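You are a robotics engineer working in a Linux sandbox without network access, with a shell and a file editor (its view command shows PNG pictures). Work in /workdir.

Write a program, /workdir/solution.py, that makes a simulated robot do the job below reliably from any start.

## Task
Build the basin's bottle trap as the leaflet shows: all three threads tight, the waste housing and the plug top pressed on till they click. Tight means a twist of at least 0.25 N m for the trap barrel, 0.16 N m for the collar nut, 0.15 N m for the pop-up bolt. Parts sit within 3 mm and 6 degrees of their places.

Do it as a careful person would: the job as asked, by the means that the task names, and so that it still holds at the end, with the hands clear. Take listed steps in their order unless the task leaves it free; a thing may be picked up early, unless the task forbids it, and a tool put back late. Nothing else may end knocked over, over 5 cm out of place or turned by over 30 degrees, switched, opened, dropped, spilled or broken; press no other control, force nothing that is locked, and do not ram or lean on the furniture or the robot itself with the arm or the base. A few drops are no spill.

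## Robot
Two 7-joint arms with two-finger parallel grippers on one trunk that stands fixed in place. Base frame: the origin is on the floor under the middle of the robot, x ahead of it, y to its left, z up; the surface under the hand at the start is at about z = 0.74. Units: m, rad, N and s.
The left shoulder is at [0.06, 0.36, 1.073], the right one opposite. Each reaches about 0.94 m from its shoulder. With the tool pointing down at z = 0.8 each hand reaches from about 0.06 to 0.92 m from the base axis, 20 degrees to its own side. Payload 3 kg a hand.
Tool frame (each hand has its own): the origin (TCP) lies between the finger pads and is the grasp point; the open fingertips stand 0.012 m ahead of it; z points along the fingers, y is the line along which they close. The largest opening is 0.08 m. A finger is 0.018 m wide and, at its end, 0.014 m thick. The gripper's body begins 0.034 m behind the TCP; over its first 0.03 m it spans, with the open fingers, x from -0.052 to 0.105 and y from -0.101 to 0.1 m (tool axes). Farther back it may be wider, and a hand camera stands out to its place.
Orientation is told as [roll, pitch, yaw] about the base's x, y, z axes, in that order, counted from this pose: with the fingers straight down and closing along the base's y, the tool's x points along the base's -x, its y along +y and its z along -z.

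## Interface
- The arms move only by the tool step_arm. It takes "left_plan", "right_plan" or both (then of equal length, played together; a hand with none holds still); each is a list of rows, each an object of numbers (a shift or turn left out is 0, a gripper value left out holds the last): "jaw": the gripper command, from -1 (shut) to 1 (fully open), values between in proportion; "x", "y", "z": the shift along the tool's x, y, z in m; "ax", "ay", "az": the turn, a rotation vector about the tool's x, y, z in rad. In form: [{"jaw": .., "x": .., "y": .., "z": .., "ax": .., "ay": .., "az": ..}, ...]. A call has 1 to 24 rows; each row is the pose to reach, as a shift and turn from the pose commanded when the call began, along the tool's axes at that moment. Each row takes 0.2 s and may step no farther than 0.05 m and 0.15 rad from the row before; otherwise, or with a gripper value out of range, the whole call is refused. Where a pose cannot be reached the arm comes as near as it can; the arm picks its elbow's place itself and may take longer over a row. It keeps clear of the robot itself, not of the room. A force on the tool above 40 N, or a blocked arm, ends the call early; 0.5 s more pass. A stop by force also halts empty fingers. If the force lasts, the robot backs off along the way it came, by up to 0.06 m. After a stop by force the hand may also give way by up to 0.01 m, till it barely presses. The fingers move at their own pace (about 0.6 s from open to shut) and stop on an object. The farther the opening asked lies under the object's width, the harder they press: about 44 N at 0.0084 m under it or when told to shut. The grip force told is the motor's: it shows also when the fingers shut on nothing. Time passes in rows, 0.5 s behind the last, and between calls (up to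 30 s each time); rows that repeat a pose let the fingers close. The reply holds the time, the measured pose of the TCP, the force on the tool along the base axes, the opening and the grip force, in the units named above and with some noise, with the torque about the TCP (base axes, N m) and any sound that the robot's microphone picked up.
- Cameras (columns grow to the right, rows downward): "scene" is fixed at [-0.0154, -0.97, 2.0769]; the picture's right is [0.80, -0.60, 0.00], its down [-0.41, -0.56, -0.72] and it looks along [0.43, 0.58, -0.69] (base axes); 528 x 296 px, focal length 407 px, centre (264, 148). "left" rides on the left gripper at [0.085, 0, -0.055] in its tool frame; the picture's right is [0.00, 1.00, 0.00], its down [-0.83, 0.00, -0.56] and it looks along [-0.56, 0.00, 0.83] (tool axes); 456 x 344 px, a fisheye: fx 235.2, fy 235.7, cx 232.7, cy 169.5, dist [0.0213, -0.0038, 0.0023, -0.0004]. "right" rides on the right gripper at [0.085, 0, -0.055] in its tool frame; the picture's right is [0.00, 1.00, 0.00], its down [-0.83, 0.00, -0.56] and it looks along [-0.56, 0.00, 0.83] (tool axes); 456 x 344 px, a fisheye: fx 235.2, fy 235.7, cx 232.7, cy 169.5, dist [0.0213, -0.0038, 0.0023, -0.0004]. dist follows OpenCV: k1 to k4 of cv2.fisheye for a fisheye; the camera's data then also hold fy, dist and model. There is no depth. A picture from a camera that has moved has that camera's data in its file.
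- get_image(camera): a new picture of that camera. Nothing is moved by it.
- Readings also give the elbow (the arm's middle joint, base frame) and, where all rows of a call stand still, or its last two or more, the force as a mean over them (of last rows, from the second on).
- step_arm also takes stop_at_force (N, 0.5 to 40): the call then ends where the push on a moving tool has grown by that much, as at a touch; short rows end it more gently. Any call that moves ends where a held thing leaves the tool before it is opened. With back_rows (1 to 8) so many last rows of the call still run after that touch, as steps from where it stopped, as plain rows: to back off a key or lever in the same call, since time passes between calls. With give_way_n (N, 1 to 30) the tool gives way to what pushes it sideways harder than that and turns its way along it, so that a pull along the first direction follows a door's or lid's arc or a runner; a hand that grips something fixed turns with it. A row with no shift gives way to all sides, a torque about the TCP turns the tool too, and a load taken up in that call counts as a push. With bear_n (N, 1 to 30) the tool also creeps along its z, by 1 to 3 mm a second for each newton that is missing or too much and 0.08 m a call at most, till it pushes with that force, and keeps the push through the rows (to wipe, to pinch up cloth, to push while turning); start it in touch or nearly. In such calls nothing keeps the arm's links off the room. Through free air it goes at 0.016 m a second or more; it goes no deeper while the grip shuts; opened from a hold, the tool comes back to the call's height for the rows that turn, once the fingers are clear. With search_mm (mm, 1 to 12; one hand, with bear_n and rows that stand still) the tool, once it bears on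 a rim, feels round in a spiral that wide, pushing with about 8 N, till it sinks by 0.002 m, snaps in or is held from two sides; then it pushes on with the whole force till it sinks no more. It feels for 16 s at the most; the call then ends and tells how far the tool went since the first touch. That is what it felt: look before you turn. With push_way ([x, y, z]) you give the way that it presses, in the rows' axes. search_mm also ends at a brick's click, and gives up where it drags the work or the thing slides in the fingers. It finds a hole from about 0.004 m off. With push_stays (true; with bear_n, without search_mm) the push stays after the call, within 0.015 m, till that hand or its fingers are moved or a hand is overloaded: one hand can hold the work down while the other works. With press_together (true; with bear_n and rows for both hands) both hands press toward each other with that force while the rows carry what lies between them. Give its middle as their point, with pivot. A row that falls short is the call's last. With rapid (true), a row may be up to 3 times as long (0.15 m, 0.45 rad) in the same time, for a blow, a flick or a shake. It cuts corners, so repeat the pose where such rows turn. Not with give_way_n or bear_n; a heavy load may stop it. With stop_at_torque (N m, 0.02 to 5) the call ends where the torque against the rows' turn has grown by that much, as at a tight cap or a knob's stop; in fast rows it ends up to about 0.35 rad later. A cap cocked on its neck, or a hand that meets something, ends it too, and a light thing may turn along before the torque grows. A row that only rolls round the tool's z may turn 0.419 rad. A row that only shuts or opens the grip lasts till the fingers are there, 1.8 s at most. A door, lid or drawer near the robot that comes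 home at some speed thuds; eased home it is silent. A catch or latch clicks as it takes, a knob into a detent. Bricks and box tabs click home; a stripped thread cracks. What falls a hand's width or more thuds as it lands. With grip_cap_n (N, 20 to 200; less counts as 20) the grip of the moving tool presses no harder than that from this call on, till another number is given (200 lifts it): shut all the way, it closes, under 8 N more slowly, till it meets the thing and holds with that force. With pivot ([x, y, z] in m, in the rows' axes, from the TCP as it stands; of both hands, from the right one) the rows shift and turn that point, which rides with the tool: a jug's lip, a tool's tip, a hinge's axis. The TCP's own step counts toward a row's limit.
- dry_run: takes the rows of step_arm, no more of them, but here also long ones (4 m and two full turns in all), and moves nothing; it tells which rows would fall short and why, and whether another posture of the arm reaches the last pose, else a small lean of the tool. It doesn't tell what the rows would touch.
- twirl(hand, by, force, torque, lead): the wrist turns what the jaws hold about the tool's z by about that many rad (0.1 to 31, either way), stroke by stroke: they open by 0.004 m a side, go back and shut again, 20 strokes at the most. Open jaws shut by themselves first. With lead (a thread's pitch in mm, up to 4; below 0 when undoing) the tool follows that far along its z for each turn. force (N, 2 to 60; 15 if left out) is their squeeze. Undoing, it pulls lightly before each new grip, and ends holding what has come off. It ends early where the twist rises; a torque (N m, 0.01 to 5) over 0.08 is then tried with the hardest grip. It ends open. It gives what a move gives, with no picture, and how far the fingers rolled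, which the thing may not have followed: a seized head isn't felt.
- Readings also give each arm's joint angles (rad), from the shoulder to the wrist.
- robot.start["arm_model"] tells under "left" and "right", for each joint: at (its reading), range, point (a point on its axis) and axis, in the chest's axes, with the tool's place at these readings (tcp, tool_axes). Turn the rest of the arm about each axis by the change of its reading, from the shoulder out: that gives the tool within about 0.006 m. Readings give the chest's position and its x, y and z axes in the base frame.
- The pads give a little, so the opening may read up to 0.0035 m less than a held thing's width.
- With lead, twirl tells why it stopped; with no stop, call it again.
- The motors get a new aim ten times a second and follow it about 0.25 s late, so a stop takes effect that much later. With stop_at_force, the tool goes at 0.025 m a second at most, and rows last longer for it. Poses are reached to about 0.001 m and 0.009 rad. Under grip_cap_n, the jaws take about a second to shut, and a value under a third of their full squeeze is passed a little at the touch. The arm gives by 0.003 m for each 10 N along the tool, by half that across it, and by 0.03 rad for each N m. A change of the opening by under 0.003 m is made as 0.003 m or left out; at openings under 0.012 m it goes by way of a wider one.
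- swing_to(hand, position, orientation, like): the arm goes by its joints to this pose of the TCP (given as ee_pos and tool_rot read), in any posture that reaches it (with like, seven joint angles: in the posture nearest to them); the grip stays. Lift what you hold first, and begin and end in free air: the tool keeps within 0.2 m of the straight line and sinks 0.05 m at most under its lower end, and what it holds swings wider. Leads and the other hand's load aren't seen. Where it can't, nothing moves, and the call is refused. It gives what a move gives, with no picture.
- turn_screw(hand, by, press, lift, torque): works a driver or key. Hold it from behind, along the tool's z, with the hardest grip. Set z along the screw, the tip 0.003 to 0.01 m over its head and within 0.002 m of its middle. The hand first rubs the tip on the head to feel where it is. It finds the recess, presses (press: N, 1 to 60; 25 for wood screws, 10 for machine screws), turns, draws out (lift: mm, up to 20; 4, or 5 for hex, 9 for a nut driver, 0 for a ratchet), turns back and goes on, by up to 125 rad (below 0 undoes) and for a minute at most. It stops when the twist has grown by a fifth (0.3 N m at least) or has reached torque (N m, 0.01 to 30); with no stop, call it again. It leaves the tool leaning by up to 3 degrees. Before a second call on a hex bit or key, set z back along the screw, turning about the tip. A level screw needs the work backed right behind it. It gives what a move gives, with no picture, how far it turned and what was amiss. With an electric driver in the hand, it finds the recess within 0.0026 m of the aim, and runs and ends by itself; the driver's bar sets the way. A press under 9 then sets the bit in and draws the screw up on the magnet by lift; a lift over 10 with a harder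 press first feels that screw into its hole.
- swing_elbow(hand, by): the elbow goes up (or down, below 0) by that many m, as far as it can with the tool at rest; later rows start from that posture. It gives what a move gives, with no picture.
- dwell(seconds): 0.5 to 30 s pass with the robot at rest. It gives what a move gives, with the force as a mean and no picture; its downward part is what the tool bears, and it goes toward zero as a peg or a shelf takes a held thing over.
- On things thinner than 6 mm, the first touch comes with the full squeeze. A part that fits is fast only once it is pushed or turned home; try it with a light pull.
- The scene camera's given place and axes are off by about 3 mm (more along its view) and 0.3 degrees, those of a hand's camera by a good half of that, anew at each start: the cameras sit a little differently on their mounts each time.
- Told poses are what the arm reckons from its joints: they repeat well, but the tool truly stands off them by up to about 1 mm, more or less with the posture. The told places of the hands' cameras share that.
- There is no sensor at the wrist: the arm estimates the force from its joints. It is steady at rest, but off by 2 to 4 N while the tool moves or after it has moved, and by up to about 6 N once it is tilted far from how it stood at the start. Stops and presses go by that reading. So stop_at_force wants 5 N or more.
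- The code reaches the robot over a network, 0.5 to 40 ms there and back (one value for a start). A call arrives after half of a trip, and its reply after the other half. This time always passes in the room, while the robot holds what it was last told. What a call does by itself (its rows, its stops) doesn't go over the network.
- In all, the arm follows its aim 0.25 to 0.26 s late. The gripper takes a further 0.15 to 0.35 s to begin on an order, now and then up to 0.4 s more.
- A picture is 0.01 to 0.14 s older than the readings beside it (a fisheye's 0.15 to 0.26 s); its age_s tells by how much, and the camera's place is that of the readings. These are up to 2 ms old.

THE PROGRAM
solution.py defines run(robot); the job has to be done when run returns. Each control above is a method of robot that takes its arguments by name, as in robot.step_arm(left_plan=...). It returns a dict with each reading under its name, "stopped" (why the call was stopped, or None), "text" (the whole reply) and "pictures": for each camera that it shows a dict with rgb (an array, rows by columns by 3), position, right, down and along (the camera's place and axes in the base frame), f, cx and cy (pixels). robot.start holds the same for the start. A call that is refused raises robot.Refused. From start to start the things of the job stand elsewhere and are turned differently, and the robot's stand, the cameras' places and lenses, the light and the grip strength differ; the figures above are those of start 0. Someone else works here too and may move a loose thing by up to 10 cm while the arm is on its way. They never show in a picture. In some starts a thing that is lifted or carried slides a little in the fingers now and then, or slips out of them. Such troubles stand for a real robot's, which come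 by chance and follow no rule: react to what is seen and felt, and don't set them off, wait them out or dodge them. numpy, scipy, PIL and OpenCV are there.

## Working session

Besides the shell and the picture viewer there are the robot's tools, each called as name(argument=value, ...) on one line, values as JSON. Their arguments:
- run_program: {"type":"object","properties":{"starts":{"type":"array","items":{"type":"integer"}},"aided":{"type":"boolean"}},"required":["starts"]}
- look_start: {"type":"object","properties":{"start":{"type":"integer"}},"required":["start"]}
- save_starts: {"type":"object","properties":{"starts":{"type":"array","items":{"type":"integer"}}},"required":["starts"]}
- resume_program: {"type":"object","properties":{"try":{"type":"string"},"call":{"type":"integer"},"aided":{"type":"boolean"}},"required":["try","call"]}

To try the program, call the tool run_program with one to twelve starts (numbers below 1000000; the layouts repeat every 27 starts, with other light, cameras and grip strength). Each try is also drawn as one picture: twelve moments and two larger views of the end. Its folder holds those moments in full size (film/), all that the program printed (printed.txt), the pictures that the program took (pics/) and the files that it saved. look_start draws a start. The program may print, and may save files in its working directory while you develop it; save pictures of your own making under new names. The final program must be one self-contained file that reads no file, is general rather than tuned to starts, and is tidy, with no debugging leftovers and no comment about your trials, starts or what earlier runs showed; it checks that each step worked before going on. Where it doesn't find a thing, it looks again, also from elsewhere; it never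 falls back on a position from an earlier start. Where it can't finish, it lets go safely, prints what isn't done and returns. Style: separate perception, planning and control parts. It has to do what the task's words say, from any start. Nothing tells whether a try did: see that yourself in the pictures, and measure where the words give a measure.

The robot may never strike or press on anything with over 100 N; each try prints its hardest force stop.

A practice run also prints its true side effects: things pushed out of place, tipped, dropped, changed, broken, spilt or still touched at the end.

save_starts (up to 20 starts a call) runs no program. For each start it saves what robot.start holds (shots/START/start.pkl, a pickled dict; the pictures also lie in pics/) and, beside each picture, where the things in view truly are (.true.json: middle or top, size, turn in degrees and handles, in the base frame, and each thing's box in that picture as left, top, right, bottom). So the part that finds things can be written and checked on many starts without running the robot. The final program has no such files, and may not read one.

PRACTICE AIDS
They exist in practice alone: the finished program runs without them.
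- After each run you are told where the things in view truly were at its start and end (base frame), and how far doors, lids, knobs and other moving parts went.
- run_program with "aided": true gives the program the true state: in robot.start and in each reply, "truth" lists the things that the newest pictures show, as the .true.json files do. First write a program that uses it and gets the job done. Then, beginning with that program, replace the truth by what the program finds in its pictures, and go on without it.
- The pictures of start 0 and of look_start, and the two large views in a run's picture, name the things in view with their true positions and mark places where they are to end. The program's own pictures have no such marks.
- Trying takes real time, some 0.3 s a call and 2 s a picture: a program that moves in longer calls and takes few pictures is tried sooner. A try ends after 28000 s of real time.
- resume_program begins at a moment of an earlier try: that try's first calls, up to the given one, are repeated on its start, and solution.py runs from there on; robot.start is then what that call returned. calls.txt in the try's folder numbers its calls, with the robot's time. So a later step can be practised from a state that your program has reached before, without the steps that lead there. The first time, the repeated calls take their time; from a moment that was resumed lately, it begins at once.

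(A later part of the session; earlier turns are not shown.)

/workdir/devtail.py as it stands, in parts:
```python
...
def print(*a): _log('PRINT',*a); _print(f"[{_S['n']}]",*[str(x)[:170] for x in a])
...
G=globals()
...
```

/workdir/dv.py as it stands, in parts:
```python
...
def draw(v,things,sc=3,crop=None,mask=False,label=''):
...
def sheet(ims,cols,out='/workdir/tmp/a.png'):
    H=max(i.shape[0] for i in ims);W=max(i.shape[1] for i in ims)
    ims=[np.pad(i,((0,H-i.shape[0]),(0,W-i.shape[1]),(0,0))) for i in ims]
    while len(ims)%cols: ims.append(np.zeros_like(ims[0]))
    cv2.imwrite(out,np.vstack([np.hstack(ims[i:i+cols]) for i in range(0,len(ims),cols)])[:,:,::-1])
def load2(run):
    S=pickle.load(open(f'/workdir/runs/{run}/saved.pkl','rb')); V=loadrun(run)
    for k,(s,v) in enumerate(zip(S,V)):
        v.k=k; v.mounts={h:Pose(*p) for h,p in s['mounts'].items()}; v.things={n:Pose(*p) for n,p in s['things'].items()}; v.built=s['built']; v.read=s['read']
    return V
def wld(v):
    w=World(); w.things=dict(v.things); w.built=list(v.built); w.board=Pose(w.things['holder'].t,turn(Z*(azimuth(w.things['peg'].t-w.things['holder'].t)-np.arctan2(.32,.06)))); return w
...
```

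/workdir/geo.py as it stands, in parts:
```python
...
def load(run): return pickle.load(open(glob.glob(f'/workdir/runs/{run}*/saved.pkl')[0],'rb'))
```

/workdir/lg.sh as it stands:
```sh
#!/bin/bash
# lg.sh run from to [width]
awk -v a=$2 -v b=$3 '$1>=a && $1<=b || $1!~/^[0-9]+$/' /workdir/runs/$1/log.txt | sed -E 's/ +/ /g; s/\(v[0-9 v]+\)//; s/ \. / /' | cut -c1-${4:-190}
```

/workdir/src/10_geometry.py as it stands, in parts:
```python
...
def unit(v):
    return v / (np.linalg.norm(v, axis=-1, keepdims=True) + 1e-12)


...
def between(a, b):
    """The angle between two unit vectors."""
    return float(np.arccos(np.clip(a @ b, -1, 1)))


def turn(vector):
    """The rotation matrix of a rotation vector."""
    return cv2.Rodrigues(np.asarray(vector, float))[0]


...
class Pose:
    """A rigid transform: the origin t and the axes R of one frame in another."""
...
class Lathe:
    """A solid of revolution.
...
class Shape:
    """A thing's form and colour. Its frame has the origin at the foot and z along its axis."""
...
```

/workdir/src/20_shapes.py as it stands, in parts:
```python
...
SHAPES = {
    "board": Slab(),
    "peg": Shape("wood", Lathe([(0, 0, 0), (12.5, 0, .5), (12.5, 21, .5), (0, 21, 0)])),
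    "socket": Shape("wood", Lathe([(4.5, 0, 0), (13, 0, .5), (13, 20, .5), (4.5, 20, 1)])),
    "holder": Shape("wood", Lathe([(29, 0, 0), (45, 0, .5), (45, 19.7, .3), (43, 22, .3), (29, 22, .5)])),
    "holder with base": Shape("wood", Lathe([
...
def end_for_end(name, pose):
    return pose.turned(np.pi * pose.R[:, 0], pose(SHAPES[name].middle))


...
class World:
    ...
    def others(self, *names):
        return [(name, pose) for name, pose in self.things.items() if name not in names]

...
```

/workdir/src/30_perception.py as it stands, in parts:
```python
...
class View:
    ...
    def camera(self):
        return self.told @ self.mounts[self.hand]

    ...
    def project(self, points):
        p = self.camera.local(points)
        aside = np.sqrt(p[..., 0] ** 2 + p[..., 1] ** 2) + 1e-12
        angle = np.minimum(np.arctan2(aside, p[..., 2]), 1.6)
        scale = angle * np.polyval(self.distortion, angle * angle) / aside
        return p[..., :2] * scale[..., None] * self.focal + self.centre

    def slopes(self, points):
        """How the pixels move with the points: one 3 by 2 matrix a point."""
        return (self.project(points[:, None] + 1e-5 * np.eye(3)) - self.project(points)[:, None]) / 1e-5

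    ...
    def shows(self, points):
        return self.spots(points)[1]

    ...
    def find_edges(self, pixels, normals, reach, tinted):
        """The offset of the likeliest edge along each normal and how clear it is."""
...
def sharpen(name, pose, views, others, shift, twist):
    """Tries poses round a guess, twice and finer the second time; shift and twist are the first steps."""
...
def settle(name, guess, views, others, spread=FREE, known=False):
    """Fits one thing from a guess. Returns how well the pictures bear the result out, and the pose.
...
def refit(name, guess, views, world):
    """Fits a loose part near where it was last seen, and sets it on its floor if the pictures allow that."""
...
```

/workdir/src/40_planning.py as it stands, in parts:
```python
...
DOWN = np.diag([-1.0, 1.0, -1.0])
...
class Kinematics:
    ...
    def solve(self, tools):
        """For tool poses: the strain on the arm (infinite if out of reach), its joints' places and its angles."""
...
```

```bash
cd /workdir; ./lg.sh 049_start25 325 450 200| grep -v '_leave\|look_at\|swing\|travel'; echo; n=$(grep '===== plug' runs/040_start20/log.txt | head -1 | awk '{print $1}'); ./lg.sh 040_start20 $n $((n+170)) 200 | grep -v '_leave\|look_at\|swing\|travel\|feel'
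```

```text
 325 559 let_go left 0.0125
 333 572 fit_on_trap washer  -> (0.6836 <739.4 -30.6 900.5 t19.5 x3>) mid[0.7396, -0.0317, 0.9037] TRUTH [0.74, -0.032, 0.905] t19 y47.0 
 333 572 ===== washer real15 cpu1
 333 572 unhook washer
 337 578 aim_at tube  -> True <738.2 -30.9 810.0 t0.4 x0>TRUTH [0.74, -0.031, 0.859] t0 y92.0 
 339 582 feel left <738.7 -31.0 932.8 t180.0 x-165> -> 0.0005995 at<738.4 -30.8 932.3 t179.8 x-165> F[-0.6, 0.9, 0.9] 
 341 585 feel left <738.7 -31.0 922.8 t180.0 x-165> 0.003 -> 0.002715 at<739.7 -31.1 925.3 t179.8 x-165> F[-1.7, 0.4, 3.7] 
 341 585 sink left <738.7 -31.0 922.8 t180.0 x-165> 0.01 0 -> 0.002539 
 349 598 fit_on_trap washer  -> (0.6745 <739.3 -30.9 900.2 t17.4 x1>) mid[0.7396, -0.0318, 0.9034] TRUTH [0.74, -0.031, 0.904] t17 y47.0 
 349 598 unhook washer
 353 604 aim_at tube  -> True <739.2 -30.7 809.9 t0.4 x0>TRUTH [0.74, -0.031, 0.859] t0 y92.0 
 355 608 feel left <739.9 -30.7 932.7 t180.0 x15> -> 0.0004137 at<740.1 -31.0 933.0 t179.6 x15> F[1.1, -0.8, -0.2] 
 357 611 feel left <739.9 -30.7 922.7 t180.0 x15> 0.003 -> 0.001929 at<739.6 -30.3 924.6 t179.7 x15> F[0.6, 1.6, 3.4] 
 357 611 sink left <739.9 -30.7 922.7 t180.0 x15> 0.01 0 -> 0.001854 
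 364 619 fit_on_trap washer  -> (0.559 <739.0 -31.1 866.6 t0.1 x0>) mid[0.739, -0.0312, 0.87] TRUTH [0.74, -0.031, 0.87] t0 y46.0 
 365 619 PRINT TRUTH [0.74, -0.031, 0.87] t0 y46.0 TRUTH [0.74, -0.031, 0.859] t0 y92.0
 365 619 PRINT Stopping: end

 804 1246 fit_on_trap bolt  -> (0.6183 <737.2 -29.5 910.5 t0.7 x0>) mid[0.7374, -0.0298, 0.9405] TRUTH [0.739, -0.03, 0.941] t0 y-45.0 
 804 1246 ===== plug real2446 cpu150
 804 1246 inspect plug
 810 1255 refit plug <755.7 -403.6 744.8 t28.9 x92>  -> (0.6678 <756.6 -406.0 744.6 t23.4 x92>) mid[0.7565, -0.4101, 0.7543] TRUTH [0.758, -0.41, 0.755] t23 y-21.0 
 810 1255 refit plug <756.4 -414.3 763.9 t156.6 x92>  -> (0.4005 <755.2 -417.1 768.2 t154.0 x92>) mid[0.7561, -0.4126, 0.7587] TRUTH [0.758, -0.41, 0.755] t23 y-21.0 
 810 1255 to_trap plug -> Carry(0.3 right G<0.0 0.0 16.5 t180.0 x-0>w0.058) 
 815 1264 refit plug <756.6 -406.0 744.6 t23.4 x88>  -> (0.542 <756.2 -404.8 744.4 t25.6 x88>) mid[0.7566, -0.4094, 0.7539] TRUTH [0.758, -0.41, 0.755] t23 y-21.0 
 818 1266 refit plug <756.2 -404.8 744.4 t25.6 x88>  -> (0.6002 <756.9 -403.5 745.1 t28.2 x88>) mid[0.7569, -0.4085, 0.7544] TRUTH [0.758, -0.41, 0.755] t23 y-21.0 
 818 1266 take right plug G<0.0 0.0 16.5 t180.0 x-0>w0.058
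 823 1273 grip right 0.058 200 -> None w0.0566 f39.0 
 825 1275 fit_held plug <0.0 0.0 16.5 t180.0 x-0>  -> (0.5324 <-0.2 -0.2 16.1 t179.9 x-0>) d[-0.0002, -0.0002, -0.0004] a0.001 mid[0.7569, -0.408, 0.7857] TRUTH [0.757, -0.41, 0.786] t23 y-20.0 
 825 1275 hold_as right <-0.2 -0.2 16.1 t179.9 x-0>
 825 1275 put_on right plug [24]
 827 1277 STOPPED stopped in row 4 (right hand): the held thing left the tool; the commanded pose is now the measured one
 827 1277 PRINT While fitting the plug: stopped in row 4 (right hand): the held thing left the tool; the commanded pose is now the measured one
 827 1277 recover
 827 1277 let_go right 0.07 0.04
 829 1280 relocate plug [0.7576, -0.4106, 0.9001]
 829 1280 find plug [0.7576, -0.4106, 0.9001]
 836 1287 search plug  [0.6276, -0.5406] [0.8876, -0.2806] -> (0.6117 <820.7 -445.6 735.7 t6.3 x0>) mid[0.8217, -0.4462, 0.7462] 
 836 1287 ===== plug real2484 cpu153
 836 1287 inspect plug
 842 1295 refit plug <820.7 -445.6 740.7 t6.3 x146>  -> (0.6773 <823.1 -447.8 732.4 t3.6 x146>) mid[0.8233, -0.4484, 0.7429] 
 842 1295 refit plug <823.5 -449.0 753.4 t176.4 x146>  -> (0.4779 <823.4 -451.7 760.9 t180.0 x145>) mid[0.8234, -0.4517, 0.7504] 
 842 1295 to_trap plug -> Carry(0.2 right G<0.0 0.0 16.5 t180.0 x-0>w0.058) 
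 846 1299 refit plug <823.1 -447.8 737.4 t3.6 x108>  -> (0.5433 <818.2 -443.5 741.7 t10.6 x108>) mid[0.8198, -0.4446, 0.752] 
 849 1301 refit plug <818.2 -443.5 741.7 t10.6 x108>  -> (0.5285 <818.1 -444.7 741.6 t10.1 x108>) mid[0.8198, -0.4453, 0.752] 
 849 1301 take right plug G<0.0 0.0 16.5 t180.0 x-0>w0.058
 854 1308 PRINT While fitting the plug: the right hand has shut to 0.0438 m, not to 0.0580 m
 854 1308 recover
 854 1308 let_go right 0.0528 0.04
 856 1312 relocate plug [0.8198, -0.4453, 0.752]
 856 1312 find plug [0.8198, -0.4453, 0.752]
 863 1319 search plug  [0.6898, -0.5753] [0.9498, -0.3153] -> (0.6129 <813.7 -452.2 765.0 t175.0 x180>) mid[0.813, -0.4517, 0.7546] 
 863 1319 ===== plug real2514 cpu156
 863 1319 inspect plug
 869 1326 refit plug <813.7 -452.2 765.0 t175.0 x144>  -> (0.5681 <809.4 -449.7 764.9 t175.5 x144>) mid[0.8101, -0.4501, 0.7544] 
 869 1326 refit plug <810.8 -450.5 744.0 t4.5 x144>  -> (0.4162 <808.5 -445.3 740.0 t0.0 x145>) mid[0.8084, -0.4453, 0.7505] 
 869 1326 turn_over plug
 869 1326 inspect plug
 869 1326 to_free_spot -> Carry(0.0 right G<0.0 -0.0 -1.5 t0.0 x45>w0.024) 
 874 1336 refit plug <809.4 -449.7 764.9 t175.5 x-29>  -> (0.5699 <811.7 -448.6 760.9 t180.0 x-29>) mid[0.8117, -0.4486, 0.7504] 
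 877 1338 refit plug <811.7 -448.6 760.9 t180.0 x-29>  -> (0.5532 <811.7 -447.7 760.9 t180.0 x-29>) mid[0.8117, -0.4477, 0.7504] 
 877 1338 take right plug G<0.0 -0.0 -1.5 t0.0 x45>w0.024
 884 1346 PRINT While fitting the plug: the right hand has shut to 0.0282 m, not to 0.0240 m
 884 1346 recover
 884 1346 let_go right 0.0372 0.04
 886 1350 relocate plug [0.8117, -0.4477, 0.7504]
 886 1350 find plug [0.8117, -0.4477, 0.7504]
 893 1357 search plug  [0.6817, -0.5777] [0.9417, -0.3177] -> (0.6485 <812.5 -450.4 764.5 t176.3 x180>) mid[0.8121, -0.4509, 0.754] 
 893 1357 ===== plug real2550 cpu160
 893 1357 inspect plug
 899 1364 refit plug <812.5 -450.4 764.5 t176.3 x-131>  -> (0.5676 <810.3 -450.1 764.7 t175.9 x-130>) mid[0.8108, -0.4507, 0.7542] 
 899 1364 refit plug <811.3 -451.2 743.8 t4.1 x-130>  -> (0.3745 <805.6 -449.7 740.0 t0.0 x-131>) mid[0.8056, -0.4497, 0.7505] 
 899 1364 turn_over plug
 899 1364 inspect plug
 899 1364 to_free_spot -> Carry(0.0 right G<0.0 -0.0 -1.5 t0.0 x45>w0.024) 
 904 1374 refit plug <810.3 -450.1 764.7 t175.9 x-47>  -> (0.5578 <811.9 -449.1 760.9 t180.0 x-47>) mid[0.8119, -0.4491, 0.7504] 
 907 1376 refit plug <811.9 -449.1 760.9 t180.0 x-47>  -> (0.5442 <811.7 -448.3 760.9 t180.0 x-47>) mid[0.8117, -0.4483, 0.7504] 
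 907 1376 take right plug G<0.0 -0.0 -1.5 t0.0 x45>w0.024
 913 1384 PRINT While fitting the plug: the right hand has shut to 0.0285 m, not to 0.0240 m
 913 1384 recover
 913 1384 let_go right 0.0375 0.04
 915 1387 relocate plug [0.8117, -0.4483, 0.7504]
 915 1387 find plug [0.8117, -0.4483, 0.7504]
 922 1395 search plug  [0.6817, -0.5783] [0.9417, -0.3183] -> (0.6466 <811.9 -450.1 764.3 t176.2 x180>) mid[0.8116, -0.4507, 0.7538] 
 922 1395 ===== plug real2585 cpu163
 922 1395 inspect plug
 928 1403 refit plug <811.9 -450.1 764.3 t176.2 x-123>  -> (0.5902 <808.8 -450.7 764.2 t175.9 x-123>) mid[0.8094, -0.4511, 0.7537] 
 928 1403 refit plug <810.1 -451.5 743.2 t4.1 x-123>  -> (0.3779 <807.6 -445.4 740.6 t4.5 x-122>) mid[0.8084, -0.4455, 0.751] 
 928 1403 turn_over plug
 928 1403 inspect plug
 928 1403 to_free_spot -> Carry(0.0 right G<0.0 -0.0 -1.5 t0.0 x15>w0.024) 
 933 1414 refit plug <808.8 -450.7 764.2 t175.9 x-33>  -> (0.6894 <809.6 -449.5 760.9 t180.0 x-33>) mid[0.8096, -0.4495, 0.7504] 
 936 1416 refit plug <809.6 -449.5 760.9 t180.0 x-33>  -> (0.5811 <808.5 -449.3 760.9 t180.0 x-33>) mid[0.8085, -0.4493, 0.7504] 
 936 1416 take right plug G<0.0 -0.0 -1.5 t0.0 x15>w0.024
 941 1423 PRINT While fitting the plug: the right hand has shut to 0.0285 m, not to 0.0240 m
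 941 1423 recover
 941 1423 let_go right 0.0375 0.04
 943 1426 relocate plug [0.8085, -0.4493, 0.7504]
 943 1426 find plug [0.8085, -0.4493, 0.7504]
 950 1434 search plug  [0.6785, -0.5793] [0.9385, -0.3193] -> (0.6258 <811.7 -450.8 764.6 t176.9 x-180>) mid[0.8113, -0.4512, 0.7541] TRUTH [0.811, -0.452, 0.75] t180 y121.0 
 950 1434 ===== plug real2620 cpu167
 950 1434 inspect plug
 956 1442 refit plug <811.7 -450.8 764.6 t176.9 x-136>  -> (0.5743 <808.5 -450.7 764.7 t176.4 x-135>) mid[0.8091, -0.4511, 0.7543] TRUTH [0.811, -0.452, 0.75] t180 y121.0 
 956 1442 refit plug <809.6 -451.4 743.8 t3.6 x-135>  -> (0.3791 <808.3 -451.3 740.0 t0.0 x-136>) mid[0.8083, -0.4513, 0.7505] TRUTH [0.811, -0.452, 0.75] t180 y121.0 
 956 1442 turn_over plug
 956 1442 inspect plug
 956 1442 to_free_spot -> Carry(0.0 right G<0.0 -0.0 -1.5 t0.0 x90>w0.024) 
 960 1449 refit plug <808.5 -450.7 764.7 t176.4 x-33>  -> (0.6884 <812.4 -449.9 760.9 t180.0 x-33>) mid[0.8124, -0.4499, 0.7504] TRUTH [0.811, -0.452, 0.75] t180 y121.0 
 963 1451 refit plug <812.4 -449.9 760.9 t180.0 x-33>  -> (0.6389 <811.9 -450.3 764.1 t178.1 x-33>) mid[0.8116, -0.4506, 0.7536] TRUTH [0.811, -0.452, 0.75] t180 y121.0 
 963 1451 take right plug G<0.0 -0.0 -1.5 t0.0 x90>w0.024
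 969 1459 PRINT While fitting the plug: the right hand has shut to 0.0272 m, not to 0.0240 m
 969 1459 recover
 969 1459 let_go right 0.0362 0.04
 971 1462 relocate plug [0.8116, -0.4506, 0.7536]
 971 1462 find plug [0.8116, -0.4506, 0.7536]
```

```bash
cd /workdir; n=$(grep '===== plug' runs/040_start22/log.txt | head -1 | awk '{print $1}'); ./lg.sh 040_start22 $n $((n+70)) 200 | grep -v '_leave\|look_at\|swing\|feel'; grep -h 'left the tool' runs/0[34]*/log.txt | grep STOPPED | wc -l; for f in runs/0[34]*/log.txt; do grep -B3 'STOPPED.*left the tool' $f | grep -o 'put_on [a-z]* [a-z]*\|take [a-z]* [a-z]*' | tail -1 | sed "s|^|$f |"; done; grep -H 'left the tool' runs/0[34]*/printed.txt | cut -c1-70
cat > tmp/v.py <<'EOF'
exec(open('/workdir/dv.py').read())
V=load2('040_start20'); 
ims=[]
for v in [v for v in V if 860<int(v.name)<960][:14:2]+[v for v in V if 806<int(v.name)<826][-1:]:
    p=Pose([0.811,-0.452,0.761],turn(np.pi*X)) if int(v.name)>830 else v.tool@Pose([0,0,0.0165],DOWN)
    ims.append(draw(v,{'plug':p},4,(p(SHAPES['plug'].middle),60),label=v.name))
sheet(ims,4)
EOF
python tmp/v.py
```

```text
 852 1367 fit_on_trap bolt  -> (0.4774 <740.0 68.5 909.6 t0.2 x0>) mid[0.7401, 0.0684, 0.9396] TRUTH [0.74, 0.069, 0.941] t1 y169.0 
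 852 1367 ===== plug real3240 cpu414
 852 1367 inspect plug
 852 1367 travel right <822.2 -308.0 832.7 t180.0 x180> 0.08
 860 1381 travel right <830.6 -310.3 832.7 t180.0 x-30> 0.08
 864 1389 refit plug <827.4 -302.8 746.0 t30.4 x82>  -> (0.6593 <824.9 -305.6 744.8 t24.7 x83>) mid[0.8249, -0.31, 0.7543] TRUTH [0.824, -0.309, 0.756] t25 y-136.0 
 864 1389 refit plug <824.9 -314.4 763.8 t155.3 x83>  -> (0.465 <824.0 -319.3 771.0 t150.5 x83>) mid[0.8252, -0.3142, 0.7618] TRUTH [0.824, -0.309, 0.756] t25 y-136.0 
 864 1389 to_trap plug -> Carry(0.4 right G<0.8 -0.0 18.5 t164.0 x-0>w0.058) 
 864 1389 travel right <825.0 -327.8 860.8 t171.3 x90> 0.07 (plug)
 869 1401 refit plug <824.9 -305.6 744.8 t24.7 x90>  -> (0.5679 <824.9 -305.0 745.7 t25.7 x90>) mid[0.8248, -0.3096, 0.7552] TRUTH [0.824, -0.309, 0.756] t25 y-136.0 
 869 1401 travel right <825.0 -320.2 811.3 t171.3 x90> 0.07 (plug)
 872 1403 refit plug <824.9 -305.0 745.7 t25.7 x90>  -> (0.6064 <825.0 -305.3 745.4 t25.4 x90>) mid[0.825, -0.3098, 0.7548] TRUTH [0.824, -0.309, 0.756] t25 y-136.0 
 872 1403 take right plug G<0.8 -0.0 18.5 t164.0 x-0>w0.058
 876 1410 grip right 0.058 200 -> None w0.0568 f34.0 
 878 1412 fit_held plug <4.3 0.0 18.0 t164.0 x-0>  -> (0.3876 <4.3 0.1 18.1 t164.3 x-0>) d[-0.0, 0.0001, 0.0] a0.005 mid[0.8248, -0.3098, 0.7848] TRUTH [0.825, -0.309, 0.786] t25 y-137.0 
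 878 1412 hold_as right <4.3 0.1 18.1 t164.3 x-0>
 878 1412 put_on right plug [24]
 878 1412 travel right <739.6 67.7 1011.5 t164.3 x-134>
 880 1414 STOPPED stopped in row 8 (right hand): the held thing left the tool; the commanded pose is now the measured one
 880 1414 TEXT heard: thud
 880 1414 PRINT While fitting the plug: stopped in row 8 (right hand): the held thing left the tool; the commanded pose is now the measured one
 880 1414 recover
 880 1414 let_go right 0.07 0.04
 882 1417 relocate plug [0.8241, -0.312, 1.009]
 882 1417 find plug [0.8241, -0.312, 1.009]
 882 1417 travel right <809.9 -259.0 930.2 t180.0 x105> 0.08
 886 1420 travel right <771.1 -326.2 930.2 t180.0 x-165> 0.08
 889 1424 search plug  [0.6941, -0.442] [0.9541, -0.182] -> (0.3353 <683.5 -184.0 754.6 t33.7 x119>) mid[0.683, -0.1782, 0.7634] TRUTH [0.869, -0.144, 0.758] t172 y72.0 cpu4
 889 1424 travel right <704.0 -60.0 941.0 t161.9 x180> 0.08
 892 1431 travel right <754.0 -220.0 941.0 t161.9 x180> 0.08
 895 1433 travel right <704.0 -380.0 941.0 t161.9 x180> 0.08
 898 1436 travel left <704.0 420.0 941.0 t161.9 x180> 0.08
 903 1440 travel left <754.0 260.0 941.0 t161.9 x180> 0.08
 906 1443 travel left <704.0 100.0 941.0 t161.9 x180> 0.08
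 909 1447 search plug  [0.5126, -0.4017] [0.9676, 0.5383] -> (0.5839 <875.1 -144.2 769.9 t170.8 x180>) mid[0.8734, -0.1443, 0.7596] TRUTH [0.869, -0.144, 0.758] t172 y72.0 cpu4
 909 1447 ===== plug real3318 cpu425
 909 1447 inspect plug
 909 1447 travel right <845.1 -144.3 832.0 t162.0 x180> 0.08
 914 1458 travel right <839.0 -124.4 826.4 t146.0 x-30> 0.08
 917 1464 refit plug <875.1 -144.2 769.9 t170.8 x-176>  -> (0.5045 <875.5 -146.5 767.1 t166.0 x-176>) mid[0.8731, -0.146, 0.7569] TRUTH [0.869, -0.144, 0.758] t172 y72.0 
 917 1464 search plug  [0.8484, -0.1693] [0.8984, -0.1193] -> (0.5791 <872.3 -148.4 769.3 t169.2 x-179>) mid[0.871, -0.1469, 0.7589] TRUTH [0.869, -0.144, 0.758] t172 y72.0 
 917 1464 refit plug <869.7 -145.4 748.6 t10.8 x-179>  -> (0.5778 <870.3 -142.9 742.0 t13.3 x-180>) mid[0.8709, -0.1453, 0.7523] TRUTH [0.869, -0.144, 0.758] t172 y72.0 
 917 1464 turn_over plug
 917 1464 inspect plug
 917 1464 to_free_spot -> Carry(3.9 right G<0.8 -0.8 -4.0 t22.0 x-45>w0.024) 
 917 1464 travel right <858.8 -154.3 871.4 t163.8 x173> 0.036 (plug)
 922 1474 refit plug <872.3 -148.4 769.3 t169.2 x130>  -> (0.5269 <876.7 -145.4 767.0 t171.3 x131>) mid[0.8752, -0.1449, 0.7566] TRUTH [0.869, -0.144, 0.758] t172 y72.0 
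 922 1474 travel right <858.8 -154.3 821.4 t163.8 x173> 0.036 (plug)
27
runs/033_start5/log.txt put_on left seal
runs/034_start5/log.txt take left barrel
runs/036_start0/log.txt put_on right flange
runs/036_start10/log.txt put_on right bolt
runs/036_start15/log.txt put_on right gasket
runs/036_start4/log.txt put_on right flange
runs/036_start5/log.txt take right flange
runs/038_start14/log.txt put_on right plug
runs/038_start22/log.txt put_on left gasket
runs/040_start20/log.txt put_on right plug
runs/040_start22/log.txt put_on right plug
runs/040_start26/log.txt put_on left sieve
runs/040_start8/log.txt put_on right gasket
runs/030_start100/printed.txt:STOP stopped in row 5 (left hand): the h
runs/030_start100/printed.txt:stopped in row 5 (left hand): the held t
runs/030_start105/printed.txt:STOP stopped in row 4 (left hand): the h
runs/030_start105/printed.txt:stopped in row 4 (left hand): the held t
runs/033_start5/printed.txt:[125] While fitting the seal: stopped in r
runs/034_start5/printed.txt:[137] While fitting the barrel: stopped in
runs/036_start0/printed.txt:[103] While fitting the seal: stopped in r
runs/036_start0/printed.txt:[704] While fitting the flange: stopped in
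runs/036_start10/printed.txt:[875] While fitting the washer: stopped i
runs/036_start10/printed.txt:[1142] While fitting the nut: stopped in 
runs/036_start10/printed.txt:[1186] While fitting the nut: stopped in 
runs/036_start10/printed.txt:[1320] While fitting the nut: stopped in 
runs/036_start10/printed.txt:[1612] While fitting the flange: stopped 
runs/036_start10/printed.txt:[1684] While fitting the bolt: stopped in
runs/036_start15/printed.txt:[68] While moving the tube aside: stopped
runs/036_start15/printed.txt:[182] While fitting the barrel: stopped i
runs/036_start15/printed.txt:[766] While fitting the gasket: stopped i
runs/036_start4/printed.txt:[154] While fitting the barrel: stopped in
runs/036_start4/printed.txt:[752] While fitting the flange: stopped in
runs/036_start5/printed.txt:[655] While fitting the flange: stopped in
runs/038_start14/printed.txt:[590] While fitting the housing: stopped 
runs/038_start14/printed.txt:[909] While fitting the plug: stopped in 
runs/038_start22/printed.txt:[424] While fitting the tube: stopped in 
runs/038_start22/printed.txt:[720] While fitting the gasket: stopped i
runs/040_start20/printed.txt:[505] While fitting the housing: stopped 
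runs/040_start20/printed.txt:[827] While fitting the plug: stopped in 
runs/040_start20/printed.txt:[1002] While fitting the plug: stopped in
runs/040_start22/printed.txt:[880] While fitting the plug: stopped in 
runs/040_start26/printed.txt:[126] While fitting the sieve: stopped in
runs/040_start8/printed.txt:[677] While fitting the gasket: stopped in
```

View /workdir/tmp/a.png

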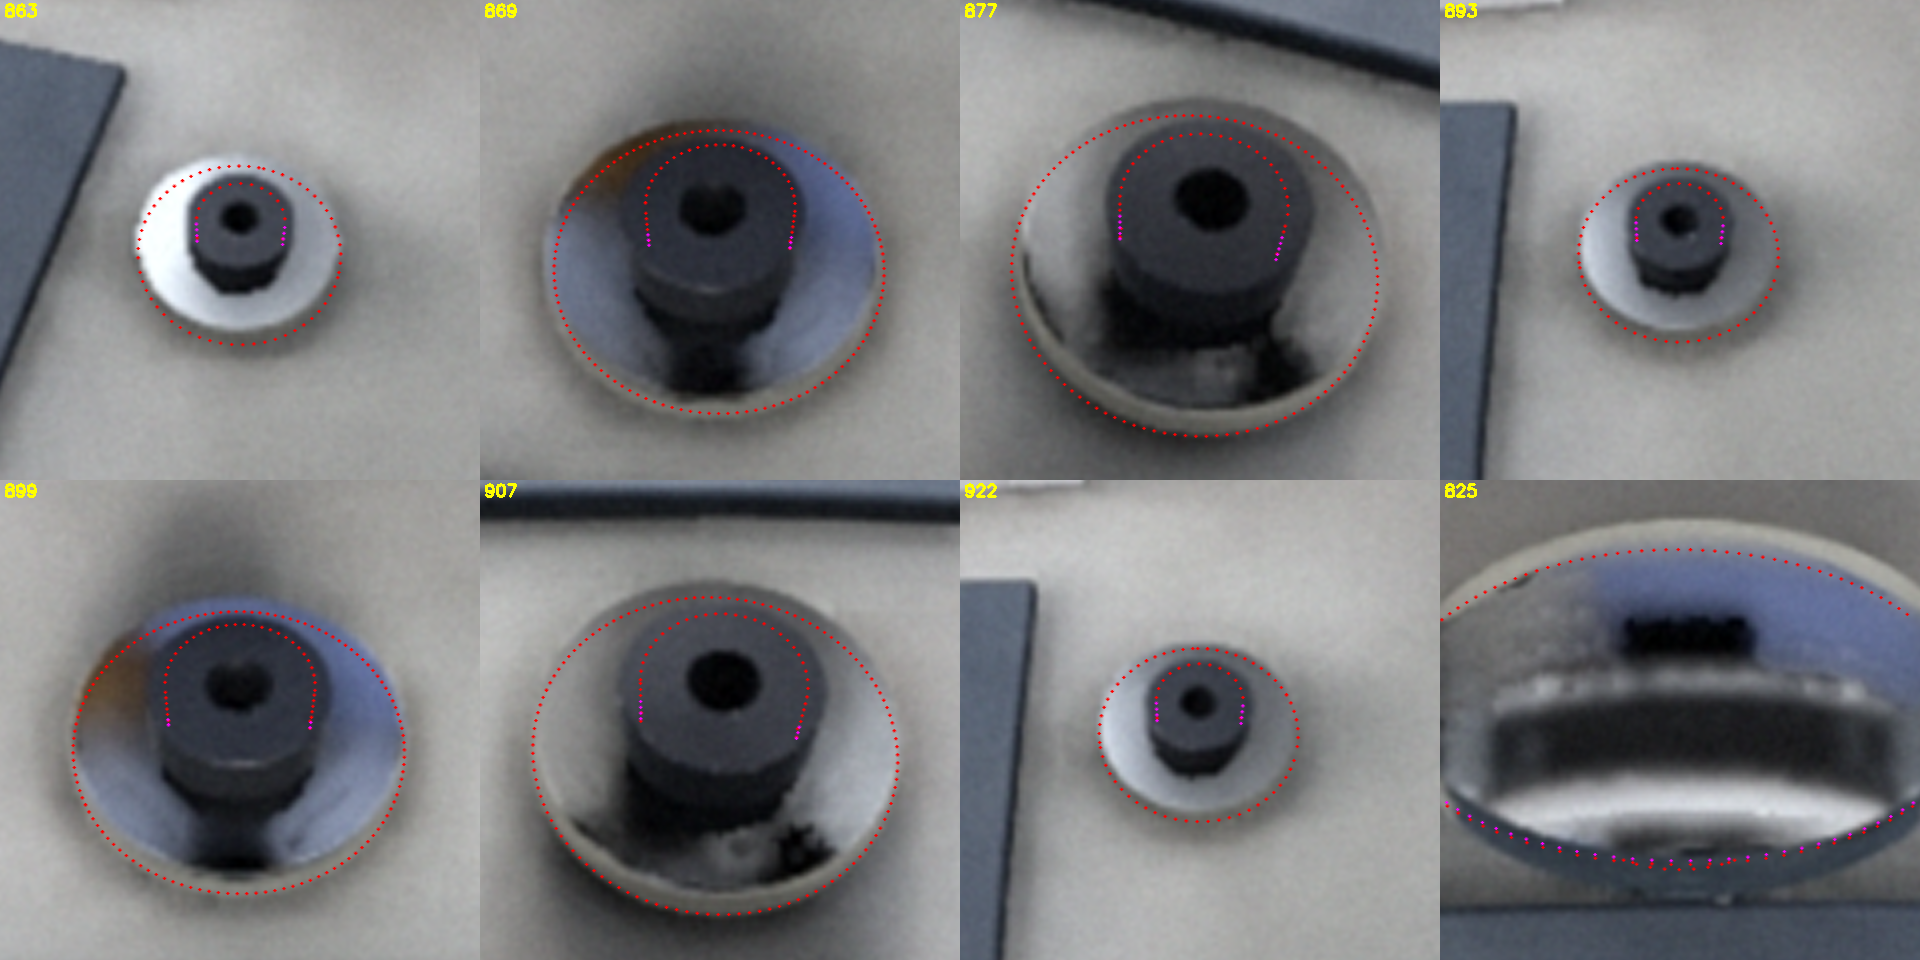

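```bash
cd /workdir; sed -n 125,255p src/10_geometry.py
```

```text
    Its outline runs counter-clockwise through (radius, height, weight) in mm; the weight says how
    much the rim at that corner counts as an edge in a picture.
    """

    CELL, BORDER, STEP = 0.0005, 0.02, 0.0015

    def __init__(self, outline, frame=Pose()):
        corners = np.array(outline, float)
        self.frame = frame
        self.r, self.z, self.weight = corners[:, 0] / 1000, corners[:, 1] / 1000, corners[:, 2]
        self.dr, self.dz = np.roll(self.r, -1) - self.r, np.roll(self.z, -1) - self.z
        length = np.hypot(self.dr, self.dz)
        self.nr, self.nz = self.dz / length, -self.dr / length
        counts = (2 * np.pi * self.r / self.STEP).astype(int)
        self.rim = np.repeat(np.arange(len(counts)), counts)
        self.rim_angle = np.concatenate([np.linspace(0, 2 * np.pi, n, endpoint=False) for n in counts])
        counts = np.where(self.nr > 0.3, (length / self.STEP).astype(int), 0)
        self.wall = np.repeat(np.arange(len(counts)), counts)
        self.wall_share = np.concatenate([(np.arange(n) + 0.5) / max(n, 1) for n in counts])
        self.field = self._distance_field()

    def _distance_field(self):
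        r, z = np.meshgrid(np.arange(0, self.r.max() + self.BORDER, self.CELL),
                           np.arange(self.z.min() - self.BORDER, self.z.max() + self.BORDER, self.CELL))
        nearest, inside = np.full(r.shape, np.inf), np.zeros(r.shape, bool)
        for r0, z0, dr, dz in zip(self.r, self.z, self.dr, self.dz):
            if r0 == 0 and dr == 0:
                continue
            share = np.clip(((r - r0) * dr + (z - z0) * dz) / (dr * dr + dz * dz), 0, 1)
            nearest = np.minimum(nearest, np.hypot(r - r0 - share * dr, z - z0 - share * dz))
            if dz:
                inside ^= ((z0 > z) != (z0 + dz > z)) & (r < r0 + (z - z0) * dr / dz)
        return np.where(inside, -nearest, nearest).astype(np.float32)

    def distance(self, points):
        """Signed distance of points, given in the part's frame, from the surface."""
        p = self.frame.local(points)
        col = np.hypot(p[..., 0], p[..., 1]) / self.CELL
        row = (p[..., 2] - self.z.min() + self.BORDER) / self.CELL
        i = np.clip(np.rint(row), 0, self.field.shape[0] - 1).astype(int)
        j = np.minimum(np.rint(col), self.field.shape[1] - 1).astype(int)
        near = self.field[i, j]
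        beyond = np.hypot(row - i, col - j)
        return near + np.where(beyond > 1, 0.8 * beyond * self.CELL, 0)

    def edges(self, eye, stride):
        """Rims and limbs as seen from the eye: points, tangents, weights and places on the outline."""
        e = self.frame.local(eye)
        reach, bearing = np.hypot(e[0], e[1]) + 1e-9, azimuth(e)
        i, a = self.rim[::stride], self.rim_angle[::stride]
        out, up = reach * np.cos(a - bearing) - self.r[i], e[2] - self.z[i]
        before, after = (self.nr[k] * out + self.nz[k] * up > 0 for k in (i - 1, i))
        weight = np.where(before != after, np.maximum(self.weight[i], 0.6), self.weight[i] * before)
        j, share = self.wall[::stride], self.wall_share[::stride]
        cosine = (self.nr[j] * self.r[j] - self.nz[j] * (e[2] - self.z[j])) / (self.nr[j] * reach)
        spread = np.arccos(np.clip(cosine, -1, 1))
        b, j, share = np.r_[bearing + spread, bearing - spread], np.tile(j, 2), np.tile(share, 2)
        r, z = np.r_[self.r[i], self.r[j] + share * self.dr[j]], np.r_[self.z[i], self.z[j] + share * self.dz[j]]
        angle = np.r_[a, b]
        points = np.c_[r * np.cos(angle), r * np.sin(angle), z]
        tangents = np.r_[np.c_[-np.sin(a), np.cos(a), 0 * a],
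                         np.c_[-self.nz[j] * np.cos(b), -self.nz[j] * np.sin(b), self.nr[j]]]
        weight = np.r_[weight, np.tile(0.7 * (np.abs(cosine) < 0.98), 2)]
        keep = weight > 0
        return self.frame(points[keep]), tangents[keep] @ self.frame.R.T, weight[keep], np.r_[i, j + share][keep]

    def skin(self, spacing):
        """Points all over the surface and their normals, in the part's frame."""
        points, normals = [], []
        for r0, z0, dr, dz, nr, nz in zip(self.r, self.z, self.dr, self.dz, self.nr, self.nz):
            n = int(np.hypot(dr, dz) / spacing) + 1
            for share in (np.arange(n) + 0.5) / n:
                r = r0 + share * dr
                a = np.linspace(0, 2 * np.pi, int(2 * np.pi * r / spacing), endpoint=False)
                points.append(np.c_[r * np.cos(a), r * np.sin(a), z0 + share * dz + 0 * a])
                normals.append(np.c_[nr * np.cos(a), nr * np.sin(a), nz + 0 * a])
        return self.frame(np.concatenate(points)), np.concatenate(normals) @ self.frame.R.T


class Shape:
    """A thing's form and colour. Its frame has the origin at the foot and z along its axis."""

    def __init__(self, colour, *lathes):
        self.colour, self.lathes = colour, lathes
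        self.height, self.radius = lathes[0].z.max(), lathes[0].r.max()
        self.middle = self.height / 2 * Z
        skins = [lathe.skin(0.005) for lathe in lathes]
        self.skin, self.normals = (np.concatenate(columns) for columns in zip(*skins))
        self.bound = np.linalg.norm(self.skin - self.middle, axis=1).max() + 0.003
        self.round = len(lathes) == 1

    def distance(self, points):
        return np.minimum.reduce([lathe.distance(points) for lathe in self.lathes])

    def hides(self, points, eye):
        """Whether the shape lies between each point and the eye, all given in its frame."""
        ray = unit(eye - points)
        along = ((self.middle - points) * ray).sum(axis=1)
        aside = np.linalg.norm(points + along[:, None] * ray - self.middle, axis=1)
        near = np.flatnonzero((aside < self.bound) & (along > -self.bound))
        steps = np.maximum(along[near] - self.bound, 0.001)[:, None] + np.arange(0, 2 * self.bound, 0.002)
        hidden = np.zeros(len(points), bool)
        marched = points[near, None] + steps[..., None] * ray[near, None]
        hidden[near] = (self.distance(marched) < -0.0004).any(axis=1)
        return hidden

    def edges(self, eye, stride):
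        found = [lathe.edges(eye, stride) for lathe in self.lathes]
        points, tangents, weights, places = (np.concatenate(columns) for columns in zip(*found))
        seen = ~self.hides(points, eye)
        return points[seen], tangents[seen], weights[seen], places[seen]


class Slab:
    """The outline of the board's top, with its frame at the middle of the top."""

    colour, middle, bound = None, np.zeros(3), 0.4

    def edges(self, eye, stride):
        points, tangents = [], []
        for along, across in ((0, 1), (1, 0)):
            for side in (-1, 1):
                run = np.arange(0.01 - BOARD_HALF[along], BOARD_HALF[along] - 0.01, 0.006)
                points.append(run[:, None] * np.eye(3)[along] + side * BOARD_HALF[across] * np.eye(3)[across])
                tangents.append(np.tile(np.eye(3)[along], (len(run), 1)))
        points = np.concatenate(points)
        return points, np.concatenate(tangents), np.full(len(points), 0.5), np.zeros(len(points))

    def hides(self, points, eye):
        return np.zeros(len(points), bool)
```

```bash
cd /workdir; cat > tmp/v.py <<'EOF'
exec(open('/workdir/dv.py').read())
V=load2('040_start20'); V=[v for v in V if 943<int(v.name)<964]; print([v.name for v in V])
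from scipy.optimize import least_squares
def circ(p,r0,z0,fix=None):
    # circle fit: x,y,z,r
    x=np.array([p[0],p[1],z0,r0])
    a=np.linspace(0,2*np.pi,90,endpoint=False); U=np.c_[np.cos(a),np.sin(a),0*a]
    for reach in (4,3,2,1.5,1.5):
        A=[];b=[];w=[]
        for v in V:
            P=x[:3]+x[3]*U; px=v.project(P); S=v.slopes(P); t=np.einsum('ni,nij->nj',np.cross(Z,U),S); n=unit(t[:,::-1]*(1,-1))
            o,c=v.find_edges(px,n,reach,False); push=np.einsum('nij,nj->ni',S,n)
            A.append(np.c_[push,(push*U).sum(1)]); b.append(o); w.append(c*v.shows(P))
        A,b,w=map(np.concatenate,(A,b,w)); s=np.zeros(4)
        for wd in (reach,reach/2,reach/3):
            tr=w/(1+((b-A@s)/wd)**2)**2; s=np.linalg.solve((A.T*tr)@A,A.T@(tr*b))
        x=x+s
    return np.round(x*1000,1),round(float((w*np.exp(-.5*((b-A@s)/.7)**2)).mean()),2)
for r,z in((0.015,0.761),(0.0045,0.761),(0.029,0.745),(0.029,0.748),(0.026,0.749)): print(r,z,circ((0.8115,-0.451),r,z))
import json,glob
for f in glob.glob('shots/0/pics/*scene*.true.json'):
    print([t for t in json.load(open(f)) if 'plug' in t['name']] if isinstance(json.load(open(f)),list) else str(json.load(open(f)))[:300])
EOF
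python tmp/v.py
```

```text
['947', '950', '953', '956', '960', '963']
0.015 0.761 (array([ 810.1, -452. ,  760.1,   14.8]), 0.84)
0.0045 0.761 (array([ 810.1, -451.9,  760.7,    5.2]), 0.89)
0.029 0.745 (array([ 810.6, -451.7,  749.2,   28.3]), 0.76)
0.029 0.748 (array([ 810.6, -451.7,  749.2,   28.3]), 0.76)
0.026 0.749 (array([ 810.6, -451.7,  749.2,   28.3]), 0.76)
{'time_s': 0.0, 'things': [{'name': 'hair sieve', 'centre': [0.623, 0.103, 0.777], 'size': [0.042, 0.042, 0.058], 'yaw': -169.0, 'tilt': 0, 'foot_top_z': [0.748, 0.806], 'box': [230, 165, 240, 177]}, {'name': 'base seal', 'centre': [0.672, 0.205, 0.759], 'size': [0.058, 0.058, 0.005], 'yaw': -90.0, 
```

```bash
cd /workdir; cat > tmp/v.py <<'EOF'
exec(open('/workdir/dv.py').read())
def mk(o): return Shape('neutral',Lathe(o))
dome=[(29, 17, .3), (22, 18.8, 0), (12, 20.4, 0),(0, 21, 0)]
M={'old':SHAPES['plug'],
 'a':mk([(5.2,0,1),(14.8,0,.5),(14.8,11.5,0),(28.3,11.5,.5),(29,12.3,0),(29,16.6,0)]+dome+[(0,11,0),(4,11,0)]),
 'b':mk([(5.2,0,1),(14.8,0,.5),(14.8,11.5,0),(28.3,11.5,.5),(29,12.3,0),(29,14.5,0),(27.5,16.5,.2),(22, 18.8, 0), (12, 20.4, 0),(0, 21, 0),(0,11,0),(4,11,0)]),
 'c':mk([(5.2,0,1),(14.8,0,.5),(14.8,11.5,0),(28.3,11.5,.5),(29,12.3,0),(29,15.5,.3),(22, 18.3, 0), (12, 20.3, 0),(0, 21, 0),(0,11,0),(4,11,0)])}
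sets=[]
for r in ('20','22','25','26','15','2','8','17'):
    V=load2('040_start'+r); G=[]
    for v in V:
        t=v.raw.get('plug')
        if not t or 'plug' not in v.things or v.opening<0.06 and t['tilt']<90: continue
        c=np.array(t['centre'])
        if np.linalg.norm(c-v.camera.t)<0.175 and between(unit(c-v.camera.t),v.camera.axis)<0.5 and np.linalg.norm(v.things['plug'](SHAPES['plug'].middle)-c)<0.008: G.append(v)
    for a,b in zip(G[::2],G[1::2]):
        if a.raw['plug']['centre']==b.raw['plug']['centre']: sets.append((r,[a,b]))
for r,vs in sets[:24]:
    t=vs[0].raw['plug']; out=f"{r} {vs[0].name} t{t['tilt']} z{t['centre'][2]}"
    for k,m in M.items():
        SHAPES['plug']=m; w=wld(vs[1]); g=w.things['plug']
        s,p=settle('plug',sharpen('plug',g,vs,w.others('plug'),0.002,0.06),vs,w.others('plug'),known=True)
        fl=refit('plug',end_for_end('plug',p),vs,w)[0]
        out+=f" | {k} {s:.2f}/{fl:.2f} {np.round((p(m.middle)-t['centre'])*1000).astype(int)} t{np.degrees(p.tilt):.0f}"
    print(out)
EOF
python tmp/v.py
```

```text
20 807 t23 z0.755 | old 0.67/0.40 [-2  0 -1] t23 | a 0.67/0.40 [-1  0 -1] t24 | b 0.58/0.40 [-2 -1  2] t24 | c 0.65/0.41 [-1 -1  1] t24
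20 956 t180 z0.75 | old 0.57/0.36 [-2 -1  5] t177 | a 0.71/0.68 [-1  0  0] t179 | b 0.67/0.58 [-1  0  0] t179 | c 0.69/0.63 [-1  0  0] t179
20 981 t180 z0.75 | old 0.61/0.44 [-2  0  4] t177 | a 0.74/0.70 [-1  0  0] t180 | b 0.70/0.70 [-1  0  0] t180 | c 0.73/0.66 [-1  0  0] t180
20 1017 t180 z0.758 | old 0.55/0.50 [ 1  0 -5] t3 | a 0.47/0.69 [ 1  0 -4] t9 | b 0.56/0.66 [-1  0 -5] t3 | c 0.58/0.68 [-1  1 -6] t3
22 860 t25 z0.756 | old 0.67/0.47 [ 1 -1 -1] t25 | a 0.66/0.42 [ 1 -1 -2] t25 | b 0.60/0.44 [ 1 -2  1] t26 | c 0.63/0.45 [ 0 -2  0] t25
22 917 t172 z0.758 | old 0.58/0.59 [ 2 -3  1] t168 | a 0.72/0.60 [ 2 -1 -1] t172 | b 0.68/0.63 [ 2 -1 -1] t173 | c 0.70/0.62 [ 2 -1 -1] t174
22 938 t172 z0.758 | old 0.63/0.55 [ 3 -3  1] t168 | a 0.70/0.58 [ 2 -1 -1] t172 | b 0.66/0.61 [ 2 -1 -1] t173 | c 0.67/0.57 [ 2 -1 -1] t174
22 949 t172 z0.758 | old 0.58/0.39 [4 0 2] t166 | a 0.67/0.55 [ 2 -1 -1] t172 | b 0.62/0.60 [ 2 -1 -2] t173 | c 0.64/0.44 [ 2 -1 -2] t173
22 967 t172 z0.758 | old 0.61/0.53 [ 2 -2  1] t168 | a 0.71/0.58 [ 2 -1  0] t172 | b 0.68/0.62 [ 2 -1 -1] t173 | c 0.68/0.59 [ 2 -1 -1] t174
22 981 t172 z0.758 | old 0.56/0.59 [ 1 -3  1] t167 | a 0.68/0.63 [ 1 -1  0] t172 | b 0.65/0.61 [ 1 -1  0] t172 | c 0.65/0.59 [ 1 -1 -1] t173
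22 1009 t177 z0.758 | old 0.54/0.53 [ 3 -1  2] t171 | a 0.61/0.54 [ 2 -1  0] t177 | b 0.59/0.59 [ 2 -1 -1] t177 | c 0.60/0.58 [ 2 -1 -1] t177
22 1023 t177 z0.758 | old 0.55/0.56 [ 3 -1 -5] t9 | a 0.56/0.65 [ 3 -1 -6] t10 | b 0.59/0.61 [ 2 -1 -6] t6 | c 0.58/0.63 [ 2 -2 -5] t10
22 1057 t177 z0.758 | old 0.52/0.56 [ 1 -2  2] t175 | a 0.70/0.54 [ 1 -1 -1] t178 | b 0.62/0.47 [ 1 -1  0] t178 | c 0.66/0.55 [ 0 -1  0] t178
26 913 t0 z0.758 | old 0.65/0.42 [ 1 -2 -1] t4 | a 0.70/0.40 [ 1 -2  0] t1 | b 0.64/0.48 [ 1 -2  2] t3 | c 0.68/0.47 [ 1 -2  1] t2
17 782 t21 z0.755 | old 0.74/0.53 [0 1 0] t20 | a 0.75/0.48 [ 0  1 -1] t21 | b 0.68/0.49 [1 0 2] t21 | c 0.73/0.50 [0 1 1] t21
17 1033 t20 z0.755 | old 0.66/0.35 [ 0  1 -1] t22 | a 0.64/0.42 [ 0  1 -1] t21 | b 0.59/0.44 [0 0 1] t25 | c 0.58/0.43 [ 0  2 -1] t25
17 1062 t0 z0.972 | old 0.76/0.39 [ 0  1 -1] t1 | a 0.72/0.43 [ 0  1 -1] t0 | b 0.64/0.48 [-1  1  0] t2 | c 0.70/0.49 [0 1 1] t1
```

```bash
cd /workdir; ./lg.sh 040_start20 985 1030 180 | grep -v '_leave\|look_at\|swing\|feel\|inspect\|refit\|travel'; echo; ./lg.sh 040_start22 922 1100 170 | grep 'PRINT\|Carry\|None\|TEXT\|STOP' | head -30
```

```text
 991 1486 take right plug G<0.0 -0.0 -1.5 t0.0 x45>w0.024
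 998 1495 grip right 0.024 200 -> None w0.0269 f38.9 
1000 1497 fit_held plug <0.0 0.0 1.5 t0.0 x-45>  -> (0.3928 <-0.2 0.0 1.5 t0.6 x-45>) d[-0.0002, 0.0, 0.0] a0.010 mid[0.8066, -0.4498, 0.78] TRUTH [0.81, -0.452, 0.78] t180 y128.0 
1000 1497 hold_as right <-0.2 0.0 1.5 t0.6 x-45>
1000 1497 pass_over right <540.0 0.0 1080.0 t90.0 x0> G<0.0 0.0 16.5 t180.0 x-45>w0.058
1002 1504 STOPPED stopped in row 14 (right hand): the held thing left the tool; the commanded pose is now the measured one
1002 1504 PRINT While fitting the plug: stopped in row 14 (right hand): the held thing left the tool; the commanded pose is now the measured one
1002 1504 recover
1002 1504 let_go right 0.045 0.04
1004 1507 relocate plug [0.7227, -0.3119, 0.8813]
1004 1507 find plug [0.7227, -0.3119, 0.8813]
1011 1514 search plug  [0.5927, -0.4419] [0.8527, -0.1819] -> (0.6673 <733.9 -327.2 773.1 t176.8 x180>) mid[0.7334, -0.3273, 0.7626] TRUTH [0.733, -0.328, 0.758] t180 y51.0 
1011 1514 ===== plug real2702 cpu178
1017 1522 search plug  [0.7084, -0.3523] [0.7584, -0.3023] -> (0.5074 <734.2 -325.1 771.2 t172.4 x180>) mid[0.7336, -0.3263, 0.7608] TRUTH [0.733, -0.328, 0.758] t180 y51.0 
1017 1522 to_trap plug -> Carry(0.1 right G<0.0 0.0 16.5 t180.0 x120>w0.058) 
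1024 1532 PRINT While fitting the plug: the plug rests otherwise than was thought
1024 1532 PRINT Stopping: gave up fitting the plug
1029 1541 PRINT Not done: plug

 927 1480 PRINT While fitting the plug: the right arm fell short of its aim
 942 1501 to_free_spot -> Carry(5.7 right G<0.3 -1.1 -4.0 t22.0 x-75>w0.024) 
 952 1512 PRINT While fitting the plug: the right arm fell short of its aim
 967 1534 to_free_spot -> None 
 967 1534 PRINT While fitting the plug: no hand has room there
 981 1557 to_free_spot -> Carry(7.3 right G<0.6 -1.0 -4.0 t22.0 x120>w0.024) 
 995 1577 PRINT While fitting the plug: the right hand has shut to 0.0272 m, not to 0.0240 m
1013 1608 to_trap plug -> None 
1013 1608 to_free_spot -> None 
1013 1608 PRINT While fitting the plug: no hand has room there
1027 1631 to_free_spot -> Carry(3.3 right G<0.0 -1.1 -4.0 t22.0 x-90>w0.024) 
1040 1647 PRINT While fitting the plug: the right hand has shut to 0.0284 m, not to 0.0240 m
1057 1672 to_free_spot -> Carry(3.3 right G<0.6 -1.0 -4.0 t22.0 x-60>w0.024) 
1071 1687 PRINT While fitting the plug: the right hand has shut to 0.0284 m, not to 0.0240 m
1071 1687 PRINT Stopping: gave up fitting the plug
1078 1698 PRINT Not done: plug
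```

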